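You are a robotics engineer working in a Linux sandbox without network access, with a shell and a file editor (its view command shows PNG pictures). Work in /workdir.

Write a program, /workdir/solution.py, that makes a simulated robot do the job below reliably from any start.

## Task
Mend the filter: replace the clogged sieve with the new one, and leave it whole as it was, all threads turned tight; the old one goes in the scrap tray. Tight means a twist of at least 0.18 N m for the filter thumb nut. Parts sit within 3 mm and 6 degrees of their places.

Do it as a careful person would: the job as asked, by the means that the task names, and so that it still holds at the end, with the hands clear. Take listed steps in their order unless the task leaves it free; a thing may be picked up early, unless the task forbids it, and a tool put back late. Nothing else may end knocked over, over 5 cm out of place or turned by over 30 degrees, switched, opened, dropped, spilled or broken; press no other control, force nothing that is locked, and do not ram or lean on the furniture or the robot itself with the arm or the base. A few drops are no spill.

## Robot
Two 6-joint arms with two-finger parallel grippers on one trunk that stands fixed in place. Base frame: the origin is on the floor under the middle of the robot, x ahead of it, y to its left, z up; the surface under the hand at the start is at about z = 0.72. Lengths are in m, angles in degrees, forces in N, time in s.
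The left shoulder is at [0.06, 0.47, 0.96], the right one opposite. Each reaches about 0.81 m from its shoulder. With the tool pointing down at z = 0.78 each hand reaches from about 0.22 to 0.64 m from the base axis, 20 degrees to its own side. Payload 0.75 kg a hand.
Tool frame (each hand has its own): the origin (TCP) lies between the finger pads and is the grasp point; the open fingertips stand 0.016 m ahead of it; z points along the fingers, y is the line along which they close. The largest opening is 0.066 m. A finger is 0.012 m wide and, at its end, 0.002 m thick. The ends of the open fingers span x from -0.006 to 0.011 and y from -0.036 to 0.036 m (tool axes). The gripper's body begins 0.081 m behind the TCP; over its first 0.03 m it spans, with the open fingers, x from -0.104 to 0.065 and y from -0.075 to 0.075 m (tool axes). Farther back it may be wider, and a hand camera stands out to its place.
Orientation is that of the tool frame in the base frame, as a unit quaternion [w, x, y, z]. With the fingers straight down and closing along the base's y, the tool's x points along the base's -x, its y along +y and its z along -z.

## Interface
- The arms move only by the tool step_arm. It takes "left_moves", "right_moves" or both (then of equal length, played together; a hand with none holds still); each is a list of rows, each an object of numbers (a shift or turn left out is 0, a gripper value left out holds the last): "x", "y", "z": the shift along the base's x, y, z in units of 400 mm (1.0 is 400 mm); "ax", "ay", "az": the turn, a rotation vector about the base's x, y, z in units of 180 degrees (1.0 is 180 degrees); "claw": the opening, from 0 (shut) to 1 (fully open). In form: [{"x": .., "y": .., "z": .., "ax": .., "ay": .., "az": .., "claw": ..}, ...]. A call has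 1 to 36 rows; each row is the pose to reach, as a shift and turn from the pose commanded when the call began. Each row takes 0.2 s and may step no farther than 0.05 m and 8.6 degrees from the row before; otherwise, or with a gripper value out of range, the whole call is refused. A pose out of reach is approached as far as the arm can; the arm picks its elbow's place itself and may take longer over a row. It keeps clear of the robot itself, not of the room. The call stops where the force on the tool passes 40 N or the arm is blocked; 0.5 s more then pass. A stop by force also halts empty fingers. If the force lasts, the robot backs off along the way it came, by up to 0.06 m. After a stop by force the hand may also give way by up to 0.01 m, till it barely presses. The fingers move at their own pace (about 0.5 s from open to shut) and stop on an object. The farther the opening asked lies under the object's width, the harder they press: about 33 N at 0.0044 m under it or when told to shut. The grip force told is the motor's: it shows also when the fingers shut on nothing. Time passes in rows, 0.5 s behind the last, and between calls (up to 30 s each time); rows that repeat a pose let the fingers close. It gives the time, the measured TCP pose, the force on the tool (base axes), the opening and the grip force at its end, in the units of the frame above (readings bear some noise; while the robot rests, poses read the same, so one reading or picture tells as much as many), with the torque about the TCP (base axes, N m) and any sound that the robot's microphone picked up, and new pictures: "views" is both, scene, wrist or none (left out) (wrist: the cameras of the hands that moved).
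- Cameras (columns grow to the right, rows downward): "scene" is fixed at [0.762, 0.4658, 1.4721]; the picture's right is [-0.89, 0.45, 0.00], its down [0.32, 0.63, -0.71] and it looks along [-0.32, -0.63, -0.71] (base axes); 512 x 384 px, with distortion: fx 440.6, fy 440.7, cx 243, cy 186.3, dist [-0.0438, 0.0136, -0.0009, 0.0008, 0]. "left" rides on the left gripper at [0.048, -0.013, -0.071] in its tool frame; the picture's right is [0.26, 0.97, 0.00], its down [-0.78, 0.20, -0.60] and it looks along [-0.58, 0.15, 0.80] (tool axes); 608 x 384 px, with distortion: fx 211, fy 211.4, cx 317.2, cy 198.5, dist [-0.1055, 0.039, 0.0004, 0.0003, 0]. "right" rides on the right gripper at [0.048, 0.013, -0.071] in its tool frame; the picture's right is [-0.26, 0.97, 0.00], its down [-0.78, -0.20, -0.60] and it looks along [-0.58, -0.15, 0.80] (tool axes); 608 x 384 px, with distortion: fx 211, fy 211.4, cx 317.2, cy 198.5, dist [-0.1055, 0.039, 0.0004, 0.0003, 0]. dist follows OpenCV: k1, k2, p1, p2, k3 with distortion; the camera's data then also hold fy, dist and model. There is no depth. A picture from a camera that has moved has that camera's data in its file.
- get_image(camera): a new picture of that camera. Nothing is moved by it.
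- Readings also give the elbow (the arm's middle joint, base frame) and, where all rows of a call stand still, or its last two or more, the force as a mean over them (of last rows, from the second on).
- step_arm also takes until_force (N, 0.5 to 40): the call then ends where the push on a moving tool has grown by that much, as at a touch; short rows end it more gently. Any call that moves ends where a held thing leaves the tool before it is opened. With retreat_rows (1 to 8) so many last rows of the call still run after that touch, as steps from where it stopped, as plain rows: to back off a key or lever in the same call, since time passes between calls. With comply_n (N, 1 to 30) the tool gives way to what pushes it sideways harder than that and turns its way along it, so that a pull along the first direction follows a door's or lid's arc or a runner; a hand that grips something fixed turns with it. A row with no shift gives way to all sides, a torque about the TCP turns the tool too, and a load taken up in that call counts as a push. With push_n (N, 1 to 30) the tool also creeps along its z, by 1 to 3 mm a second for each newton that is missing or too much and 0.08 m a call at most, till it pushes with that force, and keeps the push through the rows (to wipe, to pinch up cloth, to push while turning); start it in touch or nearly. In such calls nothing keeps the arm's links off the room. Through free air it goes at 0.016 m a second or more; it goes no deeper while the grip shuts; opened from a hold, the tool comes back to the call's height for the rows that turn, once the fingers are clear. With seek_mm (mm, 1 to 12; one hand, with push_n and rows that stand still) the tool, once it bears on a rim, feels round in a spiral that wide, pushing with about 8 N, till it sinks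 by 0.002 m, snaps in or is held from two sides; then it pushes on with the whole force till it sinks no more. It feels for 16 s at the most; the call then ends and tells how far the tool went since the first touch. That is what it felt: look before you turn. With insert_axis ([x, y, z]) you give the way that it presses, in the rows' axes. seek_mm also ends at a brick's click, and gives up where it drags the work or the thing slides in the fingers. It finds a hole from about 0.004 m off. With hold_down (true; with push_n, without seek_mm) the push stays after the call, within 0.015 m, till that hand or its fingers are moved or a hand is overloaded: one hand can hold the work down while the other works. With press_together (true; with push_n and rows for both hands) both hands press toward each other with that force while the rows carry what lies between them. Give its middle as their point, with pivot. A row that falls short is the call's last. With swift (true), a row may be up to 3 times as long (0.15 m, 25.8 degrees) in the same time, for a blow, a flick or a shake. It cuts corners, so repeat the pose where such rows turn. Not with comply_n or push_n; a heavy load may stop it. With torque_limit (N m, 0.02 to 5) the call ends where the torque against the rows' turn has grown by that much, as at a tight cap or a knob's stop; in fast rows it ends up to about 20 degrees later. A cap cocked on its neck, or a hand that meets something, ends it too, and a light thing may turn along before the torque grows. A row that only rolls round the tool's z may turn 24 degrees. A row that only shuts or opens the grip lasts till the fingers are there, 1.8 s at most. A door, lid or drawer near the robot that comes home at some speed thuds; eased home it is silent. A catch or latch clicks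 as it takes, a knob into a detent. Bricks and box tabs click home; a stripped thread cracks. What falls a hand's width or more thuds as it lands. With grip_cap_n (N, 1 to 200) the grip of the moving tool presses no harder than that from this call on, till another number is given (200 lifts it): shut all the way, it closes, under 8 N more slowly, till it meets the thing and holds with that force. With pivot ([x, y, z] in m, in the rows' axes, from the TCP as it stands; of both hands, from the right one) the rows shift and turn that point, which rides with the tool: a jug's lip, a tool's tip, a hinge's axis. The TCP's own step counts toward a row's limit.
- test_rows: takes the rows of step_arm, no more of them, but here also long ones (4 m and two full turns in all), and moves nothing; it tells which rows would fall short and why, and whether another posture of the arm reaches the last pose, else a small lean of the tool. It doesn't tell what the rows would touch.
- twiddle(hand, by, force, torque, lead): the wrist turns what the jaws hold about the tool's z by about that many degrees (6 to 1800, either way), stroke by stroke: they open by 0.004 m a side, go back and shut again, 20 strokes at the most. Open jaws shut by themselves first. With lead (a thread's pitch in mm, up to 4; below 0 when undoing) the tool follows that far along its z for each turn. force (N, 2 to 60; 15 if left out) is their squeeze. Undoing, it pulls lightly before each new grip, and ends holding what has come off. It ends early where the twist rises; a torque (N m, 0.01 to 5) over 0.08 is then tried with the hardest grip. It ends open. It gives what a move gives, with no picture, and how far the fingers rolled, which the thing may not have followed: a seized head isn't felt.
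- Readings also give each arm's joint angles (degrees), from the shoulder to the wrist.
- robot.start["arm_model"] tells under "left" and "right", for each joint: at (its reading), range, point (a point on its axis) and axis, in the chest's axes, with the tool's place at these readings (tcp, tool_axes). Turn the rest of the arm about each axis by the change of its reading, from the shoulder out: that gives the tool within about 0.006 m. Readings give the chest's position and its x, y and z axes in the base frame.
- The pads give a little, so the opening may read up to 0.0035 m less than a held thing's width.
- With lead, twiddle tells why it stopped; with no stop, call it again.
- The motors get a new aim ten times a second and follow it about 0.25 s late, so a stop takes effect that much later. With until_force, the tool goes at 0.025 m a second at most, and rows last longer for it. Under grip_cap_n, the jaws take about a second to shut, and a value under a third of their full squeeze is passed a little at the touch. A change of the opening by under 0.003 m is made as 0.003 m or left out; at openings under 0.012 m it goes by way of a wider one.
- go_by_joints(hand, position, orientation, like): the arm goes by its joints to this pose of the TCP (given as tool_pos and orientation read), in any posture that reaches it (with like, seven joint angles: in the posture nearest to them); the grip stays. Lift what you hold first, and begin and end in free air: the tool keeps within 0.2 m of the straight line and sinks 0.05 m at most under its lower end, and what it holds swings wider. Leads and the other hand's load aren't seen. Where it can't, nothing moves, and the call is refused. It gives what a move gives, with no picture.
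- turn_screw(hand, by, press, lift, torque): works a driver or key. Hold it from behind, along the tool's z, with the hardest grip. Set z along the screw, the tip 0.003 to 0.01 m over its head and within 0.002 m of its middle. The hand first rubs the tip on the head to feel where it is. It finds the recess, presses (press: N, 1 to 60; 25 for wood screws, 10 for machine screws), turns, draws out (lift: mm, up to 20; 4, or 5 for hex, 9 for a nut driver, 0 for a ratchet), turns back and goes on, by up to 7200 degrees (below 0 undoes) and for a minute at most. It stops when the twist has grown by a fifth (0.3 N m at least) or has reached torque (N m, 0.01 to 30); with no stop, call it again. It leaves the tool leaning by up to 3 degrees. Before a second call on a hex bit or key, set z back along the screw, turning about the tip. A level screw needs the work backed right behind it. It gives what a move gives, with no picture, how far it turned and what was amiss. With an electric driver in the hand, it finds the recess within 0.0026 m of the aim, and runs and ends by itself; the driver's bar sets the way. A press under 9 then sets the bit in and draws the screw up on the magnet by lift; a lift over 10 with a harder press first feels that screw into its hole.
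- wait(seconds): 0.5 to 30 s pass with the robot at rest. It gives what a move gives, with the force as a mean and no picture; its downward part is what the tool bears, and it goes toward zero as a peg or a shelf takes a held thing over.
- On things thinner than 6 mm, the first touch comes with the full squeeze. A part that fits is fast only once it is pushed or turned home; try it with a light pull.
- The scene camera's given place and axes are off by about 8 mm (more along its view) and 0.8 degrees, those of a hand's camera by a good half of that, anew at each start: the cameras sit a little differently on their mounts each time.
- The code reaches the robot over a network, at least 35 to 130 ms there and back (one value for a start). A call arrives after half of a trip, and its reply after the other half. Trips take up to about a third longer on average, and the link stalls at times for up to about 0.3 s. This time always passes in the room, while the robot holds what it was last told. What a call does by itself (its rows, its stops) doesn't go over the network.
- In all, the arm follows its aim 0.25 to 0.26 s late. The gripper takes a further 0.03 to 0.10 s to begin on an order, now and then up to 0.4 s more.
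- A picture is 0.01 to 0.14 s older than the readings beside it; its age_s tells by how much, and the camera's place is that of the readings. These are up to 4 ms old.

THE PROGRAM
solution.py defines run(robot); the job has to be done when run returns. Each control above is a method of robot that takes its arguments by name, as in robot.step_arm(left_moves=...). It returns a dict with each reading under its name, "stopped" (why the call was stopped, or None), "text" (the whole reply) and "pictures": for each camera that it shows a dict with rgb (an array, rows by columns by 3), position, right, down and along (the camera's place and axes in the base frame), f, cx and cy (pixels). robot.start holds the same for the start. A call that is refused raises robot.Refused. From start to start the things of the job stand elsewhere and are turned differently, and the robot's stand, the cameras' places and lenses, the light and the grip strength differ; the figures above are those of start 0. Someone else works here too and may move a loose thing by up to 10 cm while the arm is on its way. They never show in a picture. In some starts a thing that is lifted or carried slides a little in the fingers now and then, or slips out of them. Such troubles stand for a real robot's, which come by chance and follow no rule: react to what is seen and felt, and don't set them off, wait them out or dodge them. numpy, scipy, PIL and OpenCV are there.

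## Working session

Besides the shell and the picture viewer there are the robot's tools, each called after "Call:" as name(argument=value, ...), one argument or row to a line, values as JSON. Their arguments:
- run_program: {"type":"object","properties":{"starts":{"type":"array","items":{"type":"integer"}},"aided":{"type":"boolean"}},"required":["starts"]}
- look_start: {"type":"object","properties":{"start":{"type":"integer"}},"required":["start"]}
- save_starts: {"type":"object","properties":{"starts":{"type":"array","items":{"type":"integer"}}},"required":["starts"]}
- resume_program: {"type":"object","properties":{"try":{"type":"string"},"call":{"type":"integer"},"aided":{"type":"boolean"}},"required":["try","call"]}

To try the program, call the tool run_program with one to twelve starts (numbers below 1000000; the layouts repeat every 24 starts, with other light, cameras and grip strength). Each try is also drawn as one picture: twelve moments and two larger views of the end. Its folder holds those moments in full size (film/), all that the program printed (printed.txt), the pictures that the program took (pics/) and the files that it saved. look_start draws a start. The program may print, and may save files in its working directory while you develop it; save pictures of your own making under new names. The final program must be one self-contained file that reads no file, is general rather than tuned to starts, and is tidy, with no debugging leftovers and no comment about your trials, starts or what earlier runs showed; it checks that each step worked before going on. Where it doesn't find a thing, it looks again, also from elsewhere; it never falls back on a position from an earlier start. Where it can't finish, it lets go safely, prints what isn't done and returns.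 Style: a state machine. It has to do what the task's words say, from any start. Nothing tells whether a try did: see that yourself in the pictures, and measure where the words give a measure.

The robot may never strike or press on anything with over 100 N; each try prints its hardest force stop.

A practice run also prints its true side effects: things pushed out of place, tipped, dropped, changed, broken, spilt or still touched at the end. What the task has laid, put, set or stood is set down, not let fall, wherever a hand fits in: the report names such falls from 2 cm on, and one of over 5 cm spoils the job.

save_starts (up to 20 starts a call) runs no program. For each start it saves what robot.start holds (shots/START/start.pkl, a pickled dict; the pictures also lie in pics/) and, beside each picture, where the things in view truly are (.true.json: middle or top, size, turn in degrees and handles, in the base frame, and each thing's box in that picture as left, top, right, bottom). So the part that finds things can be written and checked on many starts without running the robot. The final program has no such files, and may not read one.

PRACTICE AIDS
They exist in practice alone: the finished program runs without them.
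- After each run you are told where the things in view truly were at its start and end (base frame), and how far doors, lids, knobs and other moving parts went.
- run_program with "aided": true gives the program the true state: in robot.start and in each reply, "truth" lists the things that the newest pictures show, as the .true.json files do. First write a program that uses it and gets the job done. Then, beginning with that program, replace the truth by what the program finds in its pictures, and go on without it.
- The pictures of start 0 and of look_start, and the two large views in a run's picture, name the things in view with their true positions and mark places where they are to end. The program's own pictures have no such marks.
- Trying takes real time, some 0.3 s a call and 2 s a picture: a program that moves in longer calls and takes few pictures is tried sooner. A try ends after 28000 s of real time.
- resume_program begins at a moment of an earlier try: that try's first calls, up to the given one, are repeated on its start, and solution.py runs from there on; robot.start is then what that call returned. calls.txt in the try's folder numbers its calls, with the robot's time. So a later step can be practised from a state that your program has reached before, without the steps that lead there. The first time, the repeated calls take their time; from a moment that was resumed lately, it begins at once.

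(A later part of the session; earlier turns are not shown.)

```bash
cd /workdir; wc -l src/*; cat strip.sh; cat dev/ed.py; cat src/50_scene*
```

```text
  131 src/10_geometry.py
  356 src/20_vision.py
  181 src/30_parts.py
  302 src/40_arm.py
  250 src/50_scene.py
  735 src/60_job.py
 1955 total
#!/bin/bash
cd /workdir; cat src/*.py | grep -v '# DEV$' | python -c "
import sys,re
print(re.sub(r'\n\n\n(    \S)',r'\n\n\1',sys.stdin.read()),end='')" > ${1:-solution.py}
def edit(p,pairs=(),cuts=()):
    p='/workdir/src/'+p;s=open(p).read()
    for a,b in pairs:
        assert a in s,a
        s=s.replace(a,b)
    for a,b,new in cuts:
        i=s.index(a);j=s.index(b,i);s=s[:i]+new+s[j:]
    open(p,'w').write(s)


# --------------------------------------------------------------------------------------
# The scene: where everything is believed to be, and the ways to move a part.
# --------------------------------------------------------------------------------------

PINCH = 0.011                               # things are held this far ahead of the TCP
CAMERA_CORNER = (0.08, 0, -0.054)           # the first of the hand to meet the board when it leans
LEANS = (0, 2, 4, 6, 9, 12, 15, 20, 25, 30, 35, 40)
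PLAY = 0.003                                # a part may sit this far over its seat
LOOSE, HELD, FITTED, THREADED, TIGHT = range(5)


@dataclass(eq=False)
class Part:
    name: str
    kind: Kind
    state: int
    x: float = 0.0              # where its seat lies along the housing
    rise: float = 0.0           # how far over its seat it sits
    slack: tuple = (0.0, 0.0)   # and how far off its middle
    pose: np.ndarray = None     # where it stands while it is loose, if that is known
    trace: np.ndarray = None    # where it was when it got lost
    flats: float = 0.0          # a heading of the fingers in which they meet a nut's flats
    berth: np.ndarray = None    # the place on the board that is kept free for it

    @property
    def fitted(self):
        return self.state >= FITTED

    @property
    def home(self):
        return self.fitted and self.rise < PLAY

    @property
    def seat(self):
        return self.x + self.slack[0], self.slack[1], self.kind.seat + self.rise

    def lose(self, trace):
        self.state, self.pose, self.trace, self.slack = LOOSE, None, trace, (0.0, 0.0)


@dataclass
class Stance:
    """One way to hold a part at a place."""
    cost: float = np.inf
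    arm: Arm = None
    place: np.ndarray = None    # the part's pose
    hold: np.ndarray = None     # the tool's pose in the part's frame

    def __lt__(self, other):
        return self.cost < other.cost


def holding(kind, lean):
    dip = (TIP - PINCH) * np.cos(np.radians(lean)) + 0.008 * np.sin(np.radians(lean))
    return hand_pose((0, 0, kind.tips + dip), 0, lean) @ shift(z=-PINCH)


def grid(*axes):
    return np.stack(np.meshgrid(*axes), -1).reshape(-1, len(axes))


def shortage(room, wanted):
    return np.maximum(1 - room / wanted, 0) ** 2


class Scene:
    def __init__(self):
        self.housing = self.board = None
        self.snags = []         # places at which something unseen was felt
        self.tray = Part("scrap tray", TRAY, LOOSE)
        self.old = Part("clogged sieve", OLD_SIEVE, FITTED)
        self.new = Part("new sieve", NEW_SIEVE, LOOSE)
        self.ring = Part("baffle ring", RING, FITTED)
        self.dome = Part("filter dome", DOME, FITTED)
        self.bar = Part("clamp bar", BAR, FITTED)
        self.nuts = [Part("thumb nut", NUT, TIGHT, x) for x in (-STUD_X, STUD_X)]
        self.parts = [self.tray, self.old, self.new, self.ring, self.dome, self.bar] + self.nuts

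    @property
    def stack(self):
        """The parts of the mended filter in the order in which they go on."""
        return [self.new, self.ring, self.dome, self.bar] + self.nuts

    def seat(self, part):
        return self.housing @ shift(*part.seat)

    def where(self, part):
        return self.seat(part) if part.fitted else part.pose

    def in_tray(self, place, inset=0.0):
        return (self.tray.pose is not None and place is not None and
                TRAY.bulk[0].level_gap(apply(inverse(self.tray.pose), place[:3, 3])[:2]) < -inset)

    def grounded(self, place):
        """The pose put on what lies under it: the tray, the board or the table."""
        on_board = BOARD.level_gap(apply(inverse(self.board), place[:3, 3])[:2]) < 0
        height = (BOARD_TOP + TRAY_FLOOR * self.in_tray(place)) if on_board else TABLE_TOP
        return shift(z=height - place[2, 3]) @ place

    def undone(self):
        """What is still missing from the job."""
        missing = [] if self.in_tray(self.old.pose) else ["the clogged sieve isn't in the tray"]
        missing += [f"the {part.name} isn't in place" for part in self.stack if not part.home]
        return missing + ["a thumb nut isn't tight" for nut in self.nuts if nut.state != TIGHT]

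    def housing_model(self):
        """The edges of the housing and of the parts that show on it."""
        shown = [part for part in self.parts if part.fitted]
        if self.bar in shown:
            model, shown = UNDER_BAR, [part for part in shown if part.kind in (BAR, NUT)]
        elif self.dome.fitted:
            model, shown = [], [part for part in shown if part is self.dome]
        else:
            model = CUP[:2] if self.ring.fitted else CUP
        return sum((moved(part.kind.model, *part.seat) for part in shown), PLATE + STUDS + model)

    def occluders(self, without=None):
        return [(part.kind.model, self.where(part)) for part in self.parts
                if part is not without and self.where(part) is not None]

    def obstacles(self, without=None):
        """Points on all that the hand could meet: the things and the leaflet behind the board."""
        if self.board is None:
            return np.zeros((1, 3))
        things = [(HOUSING_BULK, self.housing)] + [(RING.bulk, snag) for snag in self.snags]
        things += [(part.kind.bulk, self.where(part)) for part in self.parts
                   if part is not without and self.where(part) is not None]
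        leaflet = grid(np.arange(-0.3, 0.31, 0.03), [0.195], np.arange(0, 0.27, 0.02))
        leaflet[:, 1] += 0.36 * leaflet[:, 2]
        return np.concatenate([apply(place, block.points()) for bulk, place in things
                               for block in bulk] + [apply(self.board, leaflet)])

    def vacant(self, xy, part):
        """Whether a part could stand at these places, on or beside the board."""
        def level_gap(block, place):
            return block.level_gap((xy - place[:2, 3]) @ place[:2, :2])

        others = [(HOUSING_BULK[0], self.housing)]
        others += [(other.kind.bulk[0], other.pose) for other in self.parts
                   if other is not part and other.state == LOOSE and other.pose is not None
                   and (other is not self.tray or part.kind is NUT)]
        return np.all([level_gap(BOARD, self.board) < 0.05]
                      + [level_gap(*other) > 0.005 for other in others], 0)


class Planner:
    """Plans the move of one part through the scene as it stands."""

    def __init__(self, scene, arms, part):
        self.scene, self.arms, self.part, self.kind = scene, arms, part, part.kind
        self.margin = 0.0 if part.state == HELD else 0.005
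        self.obstacles = scene.obstacles(part)
        self.flips = [pose(rot_z(yaw)) for yaw in ([0] if self.kind.round else [0, 180])]

    def stance(self, arm, place, hold, lift=0.02, step=12):
        """The best of the part's turns that look alike, for this hold."""
        best = Stance()
        behind = apply(hold, (0, 0, -WRIST_TO_TCP))
        wrist = place[:3, 3] + (0, 0, behind[2]) - arm.shoulder
        if np.hypot(np.hypot(*wrist[:2]) - np.hypot(*behind[:2]), wrist[2]) > REACH + 0.02:
            return best
        near = self.obstacles[(self.obstacles[:, 2] > place[2, 3] + self.kind.tips - 0.001)
                              & (np.linalg.norm(self.obstacles - place[:3, 3], axis=1) < 0.35)]
        for yaw in range(0, 360, step if self.kind.round else 360):
            turned = place @ pose(rot_z(yaw))
            tool = turned @ hold
            if (arm.reaches(shift(z=lift) @ tool, self.margin) and arm.reaches(tool, self.margin)
                    and apply(tool, CAMERA_CORNER)[2] > BOARD_TOP + 0.015):
                gap = hand_gap(apply(inverse(tool), near), self.kind.opening)
                cost = (6 * shortage(gap, 0.02) + abs(arm.joints(tool)[5]) / 180
                        + shortage(REACH - arm.stretch(tool), 0.03))
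                if gap > 0.001 + self.margin / 4:
                    best = min(best, Stance(cost, arm, turned, hold))
        return best

    def as_it_stands(self, arm, hold):
        part = self.part
        if part.fitted:
            return self.at_seat(arm, hold)
        if self.kind is NUT:
            return self.stance(arm, pose(rot_z(part.flats), part.pose[:3, 3]), hold, step=FACET)
        return self.stance(arm, part.pose, hold)

    def at_seat(self, arm, hold):
        seat = self.scene.seat(self.part)
        return self.stance(arm, seat, hold, BOARD_TOP + self.kind.gates[0] + 0.006 - seat[2, 3])

    def in_tray(self, arm, hold):
        return self.cheapest(arm, hold, [
            (20 * np.hypot(x, y), self.scene.tray.pose @ shift(x, y, TRAY_FLOOR))
            for x, y in grid([-0.03, 0, 0.03], [-0.02, 0, 0.02])], 0.035)

    def on_board(self, arm, hold):
        return self.cheapest(arm, hold, self.spots, 0.02)

    def berth(self, arm):
        """A place on the board to keep free for the part."""
        stances = [(lean, self.on_board(arm, holding(self.kind, lean))) for lean in (0, 12)]
        return min(replace(stance, cost=stance.cost + lean / 6) for lean, stance in stances).place

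    def cheapest(self, arm, hold, places, lift):
        best = Stance()
        for cost, place in sorted(places, key=lambda entry: entry[0]):
            if cost + 0.2 > best.cost:
                break
            stance = self.stance(arm, place, hold, lift)
            best = min(best, replace(stance, cost=cost + stance.cost))
        return best

    @cached_property
    def spots(self):
        """Free places on the board, with costs for crowding and for the way on from there."""
        scene, block, found = self.scene, self.kind.bulk[0], []
        goal = scene.tray.pose if self.part is scene.old else scene.seat(self.part)
        goal = scene.housing if goal is None else goal
        receiver = min(self.arms, key=lambda arm: arm.distance(goal))
        xy = grid(np.arange(-0.27, 0.271, 0.015), np.arange(-0.135, 0.136, 0.015))
        taken = [self.obstacles[self.obstacles[:, 2] < BOARD_TOP + 0.11]]
        taken += [apply(other.berth, other.kind.bulk[0].points()) for other in scene.parts
                  if other is not self.part and other.berth is not None]
        low = apply(inverse(scene.board), np.concatenate(taken))[:, :2]
        low = np.unique(np.round(low / 0.005), axis=0) * 0.005
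        for yaw in [0] if self.kind.round else range(0, 180, 15):
            turn = rot_z(yaw)[:2, :2]
            outline = oblong(block.half_x, block.half_y, block.radius) @ turn.T
            edges = -BOARD.level_gap(xy[:, None] + outline).max(1)
            rooms = block.level_gap((low - xy[:, None]) @ turn).min(1)
            for (x, y), edge, room in zip(xy, edges, rooms):
                place = scene.board @ pose(rot_z(yaw), (x, y, 0))
                if edge > 0.012 and room > 0.01:
                    beyond = np.maximum(receiver.distance(place) - np.array([0.58, 0.62]), 0)
                    cost = (8 * shortage(room, 0.04) + 4 * shortage(edge, 0.04)
                            + 6 * apart(place, goal) + beyond @ (15, 100)
                            + 3 * shortage(place[0, 3] - STAND_FRONT, 0.12))
                    found += [(cost, place @ flip) for flip in self.flips]
        return found

    def pick(self, put):
        """The cheapest way to take the part with a hold that also serves `put`."""
        best = Stance()
        for lean, arm, flip in itertools.product(LEANS, self.arms, self.flips):
            if lean / 6 < best.cost:
                hold = flip @ holding(self.kind, lean)
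                stance = self.as_it_stands(arm, hold)
                if lean / 6 + stance.cost < best.cost:
                    cost = lean / 6 + stance.cost + put(arm, hold).cost
                    best = min(best, replace(stance, cost=cost))
        return best
```

```bash
cd /workdir; sed -n 1,520p src/60_job*
```

```text
# --------------------------------------------------------------------------------------
# The job: a state machine. Each state is a method that returns the next one.
# --------------------------------------------------------------------------------------

HOVER = 0.04
TALLEST = BOARD_TOP + DOME.bulk[1].top      # the top of the tallest thing that may be moved
NUT_TIPS = 0.0065                           # the fingertips' height on a nut that is turned
NUT_OPENING = 0.040
STROKE_START, STROKE_END = 146, 150         # the wrist's roll, on either side of its middle
LIGHT_GRIP, HARD_GRIP = 8, 60
TIGHT_TORQUE, LEAST_TORQUE = 0.30, 0.24     # aimed at; accepted where the fingers can't do more
MOST_STEPS, MOST_SETBACKS = 200, 10


class Setback(Exception):
    """A step did not come out as it should."""


def expect(condition, trouble):
    if not condition:
        raise Setback(trouble)


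class Job:
    def __init__(self, robot):
        self.robot, self.scene = robot, Scene()
        self.troubles = Setback, Interrupted, robot.Refused, ValueError
        self.arms = [Arm(robot, side) for side in ("left", "right")]
        self.arm, self.part = self.arms[0], self.scene.old      # at work
        self.hold = None                # the tool's pose in the frame of a part that it holds
        self.onward = self.set_down     # the state that takes the held part to its place
        self.setbacks = self.failures = 0                       # in all; with this hold
        self.surveyed, self.scene_offset = False, np.eye(4)

    def run(self, state):
        for _ in range(MOST_STEPS):
            self.checkpoint(state)  # DEV
            try:
                state = state()
            except self.troubles as trouble:
                print("Setback:", trouble)
                if isinstance(trouble, ValueError): __import__("traceback").print_exc(file=__import__("sys").stdout)  # DEV
                self.setbacks += 1
                state = self.recover
            if state is None or self.setbacks > MOST_SETBACKS:
                break
        self.wind_up(finished=state is None)

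    def wind_up(self, finished):
        """Let go of what is held, take the hands clear and tell how the job stands."""
        steps = [] if finished else [self.recover, self.set_down, self.let_go]
        for step in steps + [partial(self.park, arm) for arm in self.arms]:
            try:
                if self.hold is not None or step not in steps[1:]:
                    step()
            except self.troubles as trouble:
                print("Setback:", trouble)
        missing = self.scene.undone() or ([] if finished else ["the last check"])
        print("Not done: " + "; ".join(missing) if missing else "The filter is mended.")

    # ---- moving

    def use(self, arm):
        """Make room for this arm."""
        for other in self.arms:
            if other is not arm:
                self.park(other)
        self.arm = arm
        return arm

    def park(self, arm):
        goal = hand_pose((0.3, 0.96 * arm.shoulder[1], 1.05), 0)
        if apart(arm.tool, goal) > 0.05:
            self.arm = arm
            self.travel(goal)

    def headroom(self, tool):
        """How far the fingertips and what they hold are over all loose things, wherever put."""
        lowest = [apply(tool, (0, 0, TIP))[2], apply(tool, CAMERA_CORNER)[2]]
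        if self.hold is not None:
            lowest.append((tool @ inverse(self.hold))[2, 3])
        return min(lowest) - TALLEST

    def above(self, tool):
        """The pose over this one from which to go down to it."""
        return self.arm.near(shift(z=max(HOVER, 0.014 - self.headroom(tool))) @ tool)

    def travel(self, goal):
        """Take the hand to a pose by the lowest way that clears everything."""
        arm, start = self.arm, self.arm.tool
        held = self.part if self.hold is not None else None
        obstacles = self.scene.obstacles(held)

        def clearance(tool):
            gaps = [hand_gap(apply(inverse(tool), obstacles), max(arm.claw, arm.opening)),
                    self.headroom(tool)]
            if held:
                points = apply(self.hold @ inverse(tool), obstacles)
                gaps += [block.gap(points).min() for block in held.kind.bulk]
            return min(gaps)

        for height in np.arange(min(start[2, 3], goal[2, 3]), 1.08, 0.008):
            up, over = (arm.near(shift(z=max(height - end[2, 3], 0)) @ end)
                        for end in (start, goal))
            path = [arm.joints(up)] + arm.line(arm.joints(up), arm.joints(over), 0.015)
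            if all(clearance(arm.tool_at(q)) > 0.013 for q in path):
                break
        if up[2, 3] - start[2, 3] > 0.003:
            arm.move(up)
        arm.move(over)
        if over[2, 3] - goal[2, 3] > 0.003:
            arm.move(arm.near(goal), pace=0.015)

    def hover(self, tool, height):
        """Steady the hand a little over a pose."""
        goal = self.arm.near(shift(z=height) @ tool)
        self.arm.move(goal, pace=0.012)
        self.arm.settle(goal, 0.0015, 0.003, 2)

    def lower(self, place, sway=0.0):
        """Put the held part on what lies under `place`; returns how far over it it rests."""
        self.arm.sink(shift(z=-0.008) @ place @ self.hold, sway, 0.002)
        over = self.held_pose()[2, 3] - place[2, 3]
        self.say("rests %.1f" % (over * 1e3))  # DEV
        return over

    def lift(self, place, height):
        """Take up the part that the fingers have shut on at `place`; False if it is fast."""
        arm, part, tool = self.arm, self.part, self.arm.tool
        for pull in (0.008,) if part.kind is NUT and part.fitted else (0.008, 0.014, 0.02):
            arm.move(shift(z=pull) @ tool, pace=0.004, free=False)
            self.say("pull %.1f" % ((arm.tool[2, 3] - tool[2, 3]) * 1e3))  # DEV
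            if arm.tool[2, 3] - tool[2, 3] > 0.0035:
                break
        else:
            return False
        hold = inverse(place) @ tool
        self.hold = hold @ shift(y=apply(inverse(hold), (0, 0, part.kind.tips))[1])
        part.state, part.pose, part.slack, self.failures = HELD, None, (0.0, 0.0), 0
        part.rise = THREAD if part.kind is NUT else 0.0
        arm.move(arm.near(shift(z=height) @ tool), pace=0.008)
        return True

    def gripping(self):
        return abs(self.arm.opening - self.part.kind.width) < 0.004

    def release(self):
        self.arm.grip(self.part.kind.opening)
        self.hold = None
        self.arm.move(self.arm.near(shift(z=HOVER) @ self.arm.tool), pace=0.01)

    def let_go(self):
        """Set the held part on whatever lies under it."""
        self.lower(self.scene.grounded(self.held_pose()))
        self.part.lose(self.held_pose())
        self.release()

    # ---- seeing

    def look(self):
        return self.arm.hide_fingers(self.arm.look())

    def scene_shot(self):
        shot = Shot(self.robot.get_image(camera="scene")["pictures"]["scene"])
        shot.camera = self.scene_offset @ shot.camera
        return shot

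    def held_pose(self):
        return self.arm.tool @ inverse(self.hold)

    def track(self, shot):
        """Correct the housing's pose, above all at the seat of the part at hand."""
        scene, part = self.scene, self.part
        point = (part.x, 0, part.kind.gates[0])
        held = [] if self.hold is None else [(part.kind.model, self.held_pose())]
        for far, hunts, needed in ((1, 1, 0.45), (4, 3, 0.45), (20, 6, 0.5), (0.6, 0, 0.3)):
            doubt = spread([0.002 * far, 0.002 * far, 0.0007], [0.3, 0.3, 1 + 0.5 * far],
                           shift(*point))
            fit = locate(shot, scene.housing_model(), scene.housing, doubt, held, hunts, 0.55)
            self.say("track", fit, scene.housing)  # DEV
            if fit.quality > needed and fit.count > (20 if held else 50):
                scene.housing = levelled(fit.pose, point, BOARD_TOP)
                return True
        return False

    def examine(self, shot, part, play, heights, hunts=1):
        """Note how a part sits in the housing's play; returns how high over its seat it shows."""
        scene, kind, top = self.scene, part.kind, (0, 0, part.kind.bulk[-1].top)
        others = [(PLATE + CUP[:2], scene.housing)] if kind is not DOME else []
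        fit = locate(shot, kind.model + kind.holes, scene.seat(part),
                     spread([play, play, heights], [450 * play, 450 * play, 0.6], shift(*top)),
                     others + scene.occluders(part), hunts, 0.6)
        self.say("examine " + part.name, fit, scene.seat(part))  # DEV
        if fit.quality < 0.5 or fit.count < 20:
            return None
        x, y, z = apply(inverse(scene.housing) @ fit.pose, top) - top
        part.slack = x - part.x, y
        return z - part.seat[2]

    def find_seated(self, shot, part):
        """Look for a lost part in its seat, or stuck over it."""
        self.track(shot)
        over = self.examine(shot, part, 0.003, 0.008, hunts=5)
        if over is None or over + part.rise < -PLAY:
            part.slack = 0.0, 0.0
            return False
        part.state, part.rise = FITTED, part.rise + over
        return True

    def recognise(self, shot, part, guess):
        """The pose of a loose part if it stands upright near `guess`."""
        kind, scene = part.kind, self.scene
        point = (0, 0, kind.tips)
        fit = locate(shot, kind.model + kind.holes, guess,
                     spread([0.004, 0.004, 0.001], [0.5, 0.5, 3], shift(*point)),
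                     scene.occluders(part) + [(PLATE + STUDS + CUP, scene.housing)])
        self.say("recognise " + part.name, fit, guess)  # DEV
        place = levelled(fit.pose, point, guess[2, 3])
        as_known = guess is part.pose and apart(place, guess) < 0.003
        return place if fit.quality > (0.45 if as_known else 0.55) and fit.count >= 30 else None

    def candidates(self, shots, part):
        scene = self.scene
        found = spot(shots, part.kind, scene.board[:3, 3], 0.38, lambda xy: scene.vacant(xy, part))
        return [guess if part is scene.tray else scene.grounded(guess)
                for score, guess in found if score > 0.55]

    def find(self, shot, part):
        """Look for a loose part where it was, then all over the picture. The clogged sieve may
        lie in the tray any way up."""
        scene = self.scene
        place = None if part.pose is None else self.recognise(shot, part, part.pose)
        for guess in self.candidates([shot], part) if place is None else []:
            scrapped = part is scene.old and scene.in_tray(guess, 0.015)
            place = guess if scrapped else self.recognise(shot, part, guess)
            if place is not None:
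                break
        if place is not None:
            part.pose = place
        return place is not None

    def disturbed(self, shot):
        """Whether a loose thing near the hand has been moved; its new place is noted."""
        scene, changed = self.scene, False
        held = [] if self.hold is None else [(self.part.kind.model, self.held_pose())]
        for part in scene.parts:
            before, kind = part.pose, part.kind
            if (part.state != LOOSE or before is None or apart(before, self.arm.tool) > 0.15
                    or part is scene.old):
                continue
            shown = visible_edges(shot, kind.model, before, scene.occluders(part) + held)[0]
            whole = visible_edges(shot, kind.model, before, masked=False)[0]
            if len(shown) > 0.4 * len(whole) and self.find(shot, part):
                turn = wrap(heading((inverse(before) @ part.pose)[:3, 0]), 180)
                if apart(part.pose, before) > 0.008 or (not kind.round and abs(turn) > 8):
                    changed = True
                    print("MOVED", part.name)  # DEV
                else:
                    part.pose = before
        return changed

    def check_hold(self, shot):
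        """See how the part lies in the fingers: it may have slid."""
        kind, pinch = self.part.kind, self.hold @ shift(z=PINCH)
        expect(self.gripping(), f"the {self.part.name} has left the fingers")
        model, place = kind.model + kind.holes, self.held_pose()
        fit = locate(shot, model, place, spread([0.0015, 0.0004, 0.001], [0.4, 1, 0.4], pinch))
        if fit.quality < 0.75:
            slid = locate(shot, model, place, spread([0.005, 0.0006, 0.005], [1, 8, 1], pinch),
                          hunts=3)
            fit = slid if slid.quality > fit.quality + 0.1 else fit
        self.say("hold", fit, place)  # DEV
        if fit.quality > 0.58:
            self.hold = inverse(fit.pose) @ self.arm.tool

    def view(self, place, distance=0.16):
        """A picture of a place from the nearer hand."""
        arm = self.use(min(self.arms, key=lambda arm: arm.distance(place)))
        arm.claw = FULL_OPENING
        self.travel(arm.viewpoint(place[:3, 3], distance))
        return self.look()

    # ---- states: getting to know the scene

    def find_filter(self):
        """Look from the scene camera; after a setback with the arms aside, or from a hand."""
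        scene, middle, attempt = self.scene, (0.48, 0.03), self.setbacks % 4
        for arm in self.arms if attempt == 1 else []:
            self.park(arm)
        shot = (self.scene_shot() if attempt < 2 else
                self.view(shift(middle[0], 0.1 * (-1) ** attempt, BOARD_TOP), 0.24))
        score, place = spot_filter(shot, middle, 0.42)[0]
        expect(score > 0.6, "the filter doesn't show")
        scene.housing, scene.board = place, spot_board([shot], place)[1]
        return self.survey

    def survey(self):
        """Calibrate both arms on the filter, then map the board."""
        scene, rough = self.scene, self.scene.housing
        first, second = sorted(self.arms, key=lambda arm: arm.distance(rough))
        shots = self.measure(first, 0.1)
        self.scene_offset = shift(*(scene.housing - rough)[:3, 3])
        shots += self.measure(second, 0.0005)
        shots.append(self.scene_shot())
        scene.board = spot_board(shots, scene.housing)[1]
        for part in (scene.tray, scene.new):
            part.pose = next(iter(self.candidates(shots, part)), None)
        scene.nuts.sort(key=lambda nut: min(arm.distance(scene.seat(nut)) for arm in self.arms))
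        for nut in scene.nuts:
            nut.flats = heading(scene.housing[:3, 0]) + FACET / 2
        for part in (scene.bar, scene.ring, scene.dome):
            part.berth = Planner(scene, self.arms, part).berth(first)
        self.surveyed = True
        return self.choose

    def measure(self, arm, leeway):
        """Calibrate an arm by looking at the filter from several sides; returns the pictures."""
        scene, model = self.scene, self.scene.housing_model()
        sightings, mounts, shots = [], [], []
        self.use(arm)
        for distance, roll, lean in ((0.15, 0, 0), (0.12, 70, 0), (0.12, 150, 0), (0.1, 0, 15),
                                     (0.12, -70, 0), (0.11, -150, 0), (0.1, 0, -8)):
            self.travel(arm.viewpoint(apply(scene.housing, (0, 0, 0.06)), distance, roll, lean))
            shot = arm.look()
            if len(mounts) < 4:
                shot.camera = inverse(arm.tool) @ shot.camera
                size = 1 if mounts else 2.5
                fit = locate(shot, finger_edges(arm.opening), np.eye(4), spread(
                    0.0024 * size, 0.25 * size, shift(*shot.camera[:3, 3])), hunts=3)
                self.say("fingers", fit, np.eye(4))  # DEV
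                if fit.quality > 0.6:
                    mounts.append((inverse(shot.camera) @ fit.pose, fit.information))
                    scene.housing = arm.calibrate(sightings, mounts, scene.housing, leeway)
                shot.camera = arm.camera_at(arm.q)
            shots.append((arm.hide_fingers(shot), arm.q))
            fit = self.sight_filter(shot, model, len(sightings) > 1)
            self.say("sight", fit, scene.housing)  # DEV
            if fit.quality > 0.62:
                sightings.append((arm.q, inverse(shot.camera) @ fit.pose, fit.information))
                scene.housing = arm.calibrate(sightings, mounts, scene.housing, leeway)
        expect(len(sightings) > 3 and mounts, f"the {arm.side} hand's camera misses the filter")
        for shot, q in shots:
            shot.camera = arm.camera_at(q)
        return [shot for shot, _ in shots]

    def sight_filter(self, shot, model, trusted):
        housing, fits = self.scene.housing, []
        if trusted:
            frame = shift(*apply(inverse(housing), self.arm.tool[:3, 3]))
            fits.append(locate(shot, model, housing, spread(0.003, 1.2, frame), hunts=2))
        if not fits or fits[0].quality < 0.65:
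            guess = spot_filter(shot, housing[:3, 3], 0.16)[0][1]
            if guess[:3, 0] @ housing[:3, 0] < 0:
                guess = guess @ pose(rot_z(180))
            doubt = spread([0.004, 0.004, 0.007], [3.5, 3.5, 3], shift(z=0.093))
            fits.append(locate(shot, model, guess, doubt, hunts=5))
        return max(fits, key=lambda fit: fit.quality)

    def search(self):
        """Look for a lost part: where it was last, where the scene camera suggests, all over."""
        scene, part = self.scene, self.part
        seat = scene.seat(part)
        places = [] if part.trace is None else [scene.grounded(part.trace)]
        if places and part is not scene.tray and apart(places[0], seat) < 0.05:
            if self.find_seated(self.view(seat @ shift(z=part.kind.bulk[-1].top), 0.05), part):
                return self.choose
        places += self.candidates([self.scene_shot()], part)
        places += [scene.board @ shift(x, y) for x in (0, -0.19, 0.19) for y in (-0.08, 0.08)]
        for place in places:
            if self.find(self.view(place, 0.14 + 0.03 * (self.setbacks % 3)), part):
                return self.choose
        raise Setback(f"the {part.name} isn't to be found")

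    # ---- states: deciding

    def choose(self):
        """The next step, by what is where."""
        scene = self.scene
        if not self.surveyed:
            return self.find_filter
        for self.part in scene.parts:
            if not self.part.fitted and self.part.pose is None:
                return self.search
        if not scene.in_tray(scene.old.pose):
            over = scene.nuts + [scene.bar, scene.dome, scene.ring] if scene.old.fitted else []
            self.part = next((part for part in over if part.fitted), scene.old)
            return self.unscrew if self.part.kind is NUT else self.take
        for self.part in scene.stack:
            if self.part.kind is NUT and self.part.state == FITTED:
                return self.screw_on
            if not self.part.home and self.part.state < THREADED:
                return self.take
        self.part = min(scene.nuts[::-1], key=lambda nut: nut.state)
        return self.inspect if self.part.state == TIGHT else self.tighten

    def recover(self):
        """Get the hand clear and note what it has lost. A part that has twice failed to reach
        its place is set down, to be taken afresh."""
        arm, part = self.arm, self.part
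        arm.anchor()
        print("RECOVER", part.name, arm.opening, arm.tool[:3, 3])  # DEV
        if self.hold is not None and not self.gripping():
            part.lose(self.held_pose())
            self.hold = None
            self.scene_shot(); print("LOST", self.robot.tr(part.name))  # DEV
        if self.hold is None:
            arm.grip(max(arm.opening, min(part.kind.opening, FULL_OPENING)))
        if self.headroom(arm.tool) < 0.05:
            arm.move(arm.near(shift(z=0.03) @ arm.tool), pace=0.008)
        self.failures += 1
        if self.failures > 1:
            self.onward = self.set_down
        return self.choose if self.hold is None else self.onward

    def inspect(self):
        """A last look at the whole filter and at the tray."""
        scene = self.scene
        expect(self.track(self.view(scene.housing @ shift(z=NUT.seat), 0.08)),
               "the filter doesn't show whole")
        self.confirm(self.view(scene.tray.pose, 0.12), [scene.tray, scene.old])
        return self.choose if scene.undone() else None

    def confirm(self, shot, parts):
        """Loose parts that the picture doesn't show count as lost."""
        for part in parts:
            if not self.find(shot, part):
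                part.lose(part.pose)
                raise Setback(f"the {part.name} isn't where it should be")

    # ---- states: moving parts

    def take(self):
        scene, part, kind = self.scene, self.part, self.part.kind
        planner, stance = Planner(scene, self.arms, part), Stance()
        if part is scene.old:
            stance, self.onward = planner.pick(planner.in_tray), self.scrap
        elif not scene.old.fitted and not part.fitted:
            stance, self.onward = planner.pick(planner.at_seat), self.fit
        if stance.arm is None:
            stance, self.onward = planner.pick(planner.on_board), self.set_down
        expect(stance.arm, f"no hand can take the {part.name}")
        arm, planned = self.use(stance.arm), scene.where(part)
        arm.claw = kind.opening
        tool = stance.place @ stance.hold
        self.travel(self.above(tool))
        for height in (kind.bulk[-1].top - kind.tips + 0.006, 0.0, None):
            shot = self.look()
            if part.fitted:
                expect(self.track(shot), "the housing doesn't show")
                self.examine(shot, part, 0.0012, 0.0005)
            else:
                self.confirm(shot, [part])
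            now = scene.where(part)
            place = (shift(*(now - planned)[:3, 3]) if kind.round
                     else now @ inverse(planned)) @ stance.place
            if apart(place @ stance.hold, tool) > (0.012 if height is not None else 0.003):
                return self.choose
            tool = place @ stance.hold
            if height:
                self.hover(tool, height)
            elif height is not None:
                arm.move(shift(z=0.002) @ tool, pace=0.008)
                arm.settle(tool, 0.001, 0.0008, 1.0, point=np.array([0, 0, PINCH]))
        arm.clamp(kind.force)
        expect(self.gripping(), f"the fingers missed the {part.name}")
        on_corners = kind is NUT and arm.opening > FLATS + 0.0007
        if on_corners or abs(arm.tool[2, 3] - tool[2, 3]) > 0.0035:
            print("STRAYED", on_corners)  # DEV
            part.flats += on_corners * FACET / 3
            self.release()
            return self.choose
        height = max(BOARD_TOP + kind.gates[0] + 0.008 - place[2, 3], 0.01) if part.fitted else 0.02
        expect(self.lift(place, height), f"the {part.name} doesn't come up")
        self.check_hold(self.look())
        return self.onward

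    def set_down(self):
        return self.put(Planner(self.scene, self.arms, self.part).on_board(self.arm, self.hold))

    def scrap(self):
        return self.put(Planner(self.scene, self.arms, self.part).in_tray(self.arm, self.hold))

    def put(self, stance):
        scene, arm, part = self.scene, self.arm, self.part
        expect(stance.arm, f"there is no place for the {part.name}")
        self.travel(self.above(stance.place @ self.hold))
        for height in (0.035, 0.008):
            shot = self.look()
            self.check_hold(shot)
            if self.disturbed(shot):
                return self.onward
            self.hover(stance.place @ self.hold, height)
        if self.lower(stance.place) > 0.009:
            scene.snags.append(stance.place)
            raise Setback(f"something is in the way of the {part.name}")
        part.state, part.berth, part.flats = LOOSE, None, heading(arm.tool[:3, 1])
        part.pose = levelled(self.held_pose(), (0, 0, 0), stance.place[2, 3])
        self.release()
        self.confirm(self.look(), [scene.tray, part] if scene.in_tray(part.pose) else [part])
        return self.choose

    def fit(self):
        scene, arm, part, kind = self.scene, self.arm, self.part, self.part.kind
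        stance = Planner(scene, self.arms, part).at_seat(arm, self.hold)
        if stance.arm is None:
            self.onward = self.set_down
            return self.onward
        turn = pose((inverse(scene.housing) @ stance.place)[:3, :3])

        def place(height):
            aim = (scene.new.slack if part is scene.ring and height > CUP_TOP + 0.01 else
                   np.multiply(scene.dome.slack, 0.5) if part is scene.bar else (0, 0))
            return scene.housing @ shift(part.x + aim[0], aim[1], height) @ turn

        self.travel(place(kind.gates[0] + 0.02) @ self.hold)
        for gate in kind.gates:
            depth = min(0.006, gate - kind.seat - part.rise)
            for offset in np.r_[[(0, 0)] * 3, circle(0.001, count=5), circle(0.002, count=6)]:
```

```bash
cd /workdir; sed -n 520,740p src/60_job*
```

```text
            for offset in np.r_[[(0, 0)] * 3, circle(0.001, count=5), circle(0.002, count=6)]:
                arm.move(arm.near(place(gate + 0.005) @ self.hold), pace=0.006)
                shot = self.look()
                self.check_hold(shot)
                expect(self.track(shot), "the housing doesn't show")
                if self.enter(shift(*offset) @ place(gate), depth):
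                    break
            else:
                raise Setback(f"the {part.name} doesn't go in")
        expect(self.lower(place(kind.seat + part.rise), 0.3) < 0.0035,
               f"the {part.name} doesn't go home")
        part.state, part.flats = FITTED, heading(arm.tool[:3, 1])
        self.release()
        shot = self.look()
        self.track(shot)
        over = self.examine(shot, part, 0.0012, 0.001)
        print("SITS", part.name, over and round(over * 1e3, 1))  # DEV
        if over is None or over > PLAY:
            part.lose(scene.seat(part))
            raise Setback(f"the {part.name} doesn't show in its place")
        return self.choose

    def enter(self, gate, depth):
        """Feel the held part's foot in past a rim; returns whether it went in."""
        arm, foot = self.arm, inverse(self.hold)[:3, 3]
        arm.settle(shift(z=0.002) @ gate @ self.hold, 0.0006, 0.0012, 1.0, point=foot)
        self.say("over gate", Fit(self.held_pose(), 0, 0, 0), gate)  # DEV
        arm.sink(shift(z=-depth) @ gate @ self.hold, 0.45)
        self.say("in gate", Fit(self.held_pose(), 0, 0, 0), gate)  # DEV
        return self.held_pose()[2, 3] < gate[2, 3] - 0.45 * depth

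    # ---- the nuts

    def nut_pose(self, roll):
        """The pose in which the fingers hold the nut with the wrist at this roll."""
        arm = self.arm
        point = apply(self.scene.seat(self.part), (0, 0, NUT_TIPS + TIP - PINCH))
        tool = arm.near(hand_pose(point, heading(point - arm.shoulder)) @ shift(z=-PINCH), PINCH)
        return arm.tool_at(np.r_[arm.joints(tool)[:5], roll])

    def on_flats(self, way):
        """The roll from which a long stroke that way begins with the fingers on flats."""
        roll = -way * STROKE_START
        return roll + wrap(heading(self.nut_pose(roll)[:3, 1]) - self.part.flats, FACET)

    def excess(self):
        """How much wider the fingers stand than they would on the nut's flats."""
        slope = abs(self.arm.tool[2, 1])
        return self.arm.opening - FLATS * np.sqrt(1 - slope ** 2) - 0.0075 * slope

    def sight_nut(self):
        """See where the nut is, and with it the housing, and whether it is as high as reckoned."""
        scene, nut, shot, top = self.scene, self.part, self.look(), (0, 0, NUT.bulk[0].top)
        self.track(shot)
        nut.slack = 0.0, 0.0
        fit = locate(shot, NUT.model + NUT.holes, scene.seat(nut),
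                     spread([0.004, 0.004, 0.003], [0.5, 0.5, 0.6], shift(*top)), hunts=3)
        self.say("nut %.1f" % (nut.rise * 1e3), fit, scene.seat(nut))  # DEV
        if fit.quality < 0.45 or fit.count < 30:
            nut.lose(scene.seat(nut))
            raise Setback("the nut doesn't show on its stud")
        x, y, z = apply(fit.pose, top) - apply(scene.seat(nut), top)
        scene.housing = shift(x, y) @ scene.housing
        nut.rise += z - np.clip(z, -0.0008, 0.002)

    def go_to_nut(self, way):
        seat = self.scene.seat(self.part)
        arm = self.use(min(self.arms, key=lambda arm: arm.distance(seat)))
        arm.claw = NUT_OPENING
        self.travel(self.above(self.nut_pose(self.on_flats(way))))
        self.sight_nut()
        self.hover(self.nut_pose(self.on_flats(way)), 0.016)
        arm.move(shift(z=0.004) @ self.nut_pose(self.on_flats(way)), pace=0.008)

    def wind_back(self, way):
        """Open the fingers and roll back to a stroke's start, high enough to clear the bar."""
        arm, roll = self.arm, self.on_flats(way)
        if arm.claw < NUT_OPENING:
            arm.grip(NUT_OPENING)
        bar_top = BOARD_TOP + NUT.seat
        for _ in range(3):
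            clear = apply(arm.tool, (0, 0, TIP))[2] - 0.025 * np.sin(np.radians(tilt(arm.tool)))
            if clear > bar_top + 0.005:
                break
            arm.move(shift(z=bar_top + 0.008 - clear) @ arm.tool)
        arm.roll(roll)

    def grasp_nut(self, way, force):
        """Take the nut by two flats: held by its corners it would snap round and jolt the filter.
        For a hard twist it has to lie on the middle of the pads, which is beside the TCP."""
        arm, nut = self.arm, self.part
        probe, last, tries = 1, FACET, 6
        for attempt in range(1, tries + 1):
            self.wind_back(way)
            self.sight_nut()
            goal = self.nut_pose(arm.q[5]) @ shift(x=-0.0015 * (force == HARD_GRIP))
            error = arm.settle(goal, 0.0007, 0.0018, 1.5, point=np.array([0, 0, PINCH]))
            if error > 2.5 and attempt < tries:
                continue
            arm.clamp(LIGHT_GRIP)
            expect(self.gripping(), "the fingers missed the nut")
            x, _, z = (inverse(goal) @ arm.tool)[:3, 3]
            askew = np.interp(self.excess(), (0.0002, 0.001, 0.0016, 0.002), (0, 6, 12, 19))
            self.say("grasped %.1f askew %.0f" % (error, askew), Fit(arm.tool, 0, 0, 0), goal)  # DEV
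            if abs(z) > 0.004 or (force == HARD_GRIP and x > 0.0015):
                continue
            if askew < 5 or attempt > 4:
                break
            probe, last = probe if askew < last else -probe, askew
            nut.flats += probe * askew
        if force != LIGHT_GRIP:
            arm.clamp(force)

    def turn_nut(self, roll, step=53, press=0.0):
        """Roll the wrist to this reading in steps, keeping the hand level with the nut or
        pressing on it. Returns False if the nut stalls: that pries the fingers apart or off."""
        arm, tool, aim = self.arm, self.arm.tool, -2 * press
        count, excesses = int(np.ceil(abs(roll - arm.q[5]) / step)), [self.excess()]
        for angle in np.linspace(arm.q[5], roll, count + 1)[1:]:
            before = arm.q[5]
            arm.roll(angle, shift(z=aim) @ tool)
            self.note_turn(before)
            too_high = arm.tool[2, 3] - self.nut_pose(angle)[2, 3] + press
            aim = np.clip(aim - 0.6 * too_high, -0.01, 0.006)
            self.say("step %.0f high %.1f aim %.1f exc %.1f rise %.2f" % (angle, too_high * 1e3, aim * 1e3, self.excess() * 1e3, self.part.rise * 1e3))  # DEV
            excesses.append(self.excess())
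            if np.ptp(excesses[-3:]) > 0.0009 and (step < 20 or excesses[-1] > 0.0009):
                return False
        self.say("rolled", Fit(arm.tool, 0, 0, 0), self.nut_pose(roll))  # DEV
        return True

    def note_turn(self, before):
        arm, nut = self.arm, self.part
        nut.rise = min(nut.rise - PITCH * (arm.q[5] - before) / 360, THREAD + PITCH)
        nut.flats = heading(arm.tool[:3, 1])

    def leave_nut(self):
        self.arm.grip(NUT_OPENING)
        self.arm.move(self.arm.near(shift(z=0.03) @ self.arm.tool), pace=0.01)

    # ---- states: turning the nuts

    def unscrew(self):
        nut = self.part
        self.go_to_nut(-1)
        for _ in range(16):
            if nut.state == TIGHT:
                self.grasp_nut(-1, HARD_GRIP)
                if self.turn_nut(self.arm.q[5] - 2 * FACET, 10):
                    nut.state = THREADED
                continue
            self.grasp_nut(-1, LIGHT_GRIP)
            if not self.turn_nut(-STROKE_END) and nut.rise < PITCH:
                nut.state = TIGHT
            elif nut.rise > THREAD + 0.0003:
                nut.rise = THREAD
                self.arm.clamp(NUT.force)
                place = self.scene.seat(nut)
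                if self.lift(place, BOARD_TOP + STUD_TOP + 0.008 - place[2, 3]):
                    self.check_hold(self.look())
                    self.onward = self.set_down
                    return self.onward
        raise Setback("the nut doesn't come off")

    def screw_on(self):
        """Run a nut down. The bar rocks on the dome, so the first nut stops just over its seat;
        the second goes on till it stalls."""
        nut, near_seat = self.part, 0.0022
        second = all(other.state >= THREADED for other in self.scene.nuts if other is not nut)
        lowest = -0.0015 if second else 0.0004
        self.go_to_nut(1)
        for _ in range(16):
            self.grasp_nut(1, LIGHT_GRIP)
            roll = min(STROKE_END, self.arm.q[5] + max(nut.rise - lowest, 0) / PITCH * 360)
            if second and nut.rise < near_seat + PITCH:
                stalled = not self.turn_nut(roll, 12)
            else:
                self.turn_nut(roll, press=0.003 if nut.rise > THREAD - 0.0007 else 0.0)
                stalled = False
            if nut.rise < (near_seat if stalled else lowest + 0.0002):
                nut.state = THREADED
                self.leave_nut()
                return self.choose
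        raise Setback("the nut doesn't run down")

    def tighten(self):
        """Turn a nut by small steps till the torque, less the wrist's own friction, is enough."""
        nut = self.part
        self.go_to_nut(1)
        arm = self.arm
        self.wind_back(1)
        arm.roll(arm.q[5] + 5)
        idle = np.mean([arm.roll_on(4) for _ in range(6)])
        self.say("idle %.2f" % idle)  # DEV
        for _ in range(4):
            self.grasp_nut(1, HARD_GRIP)
            arm.roll(arm.q[5])
            torques, least, pried = [0.0], self.excess(), 0.0
            while arm.q[5] < STROKE_END and pried < 0.0012 and self.excess() > -0.0018:
                before, step = arm.q[5], 3 if torques[-1] > 0.06 or len(torques) < 3 else 9
                torques.append(arm.roll_on(step) - idle)
                self.note_turn(before)
                least = min(least, self.excess())
                pried = self.excess() - least
                self.say("torque %.2f roll %.0f rise %.2f" % (torques[-1], arm.q[5], nut.rise * 1e3))  # DEV
                wanted = LEAST_TORQUE if pried > 0.0007 else TIGHT_TORQUE
                if np.mean(torques[-2:]) > wanted or torques[-1] > wanted + 0.07:
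                    nut.state = TIGHT
                    self.leave_nut()
                    return self.choose if nut.home else self.unscrew
        raise Setback("the nut doesn't come tight")


def run(robot):
    job = Job(robot)
    job.run(job.choose)
```

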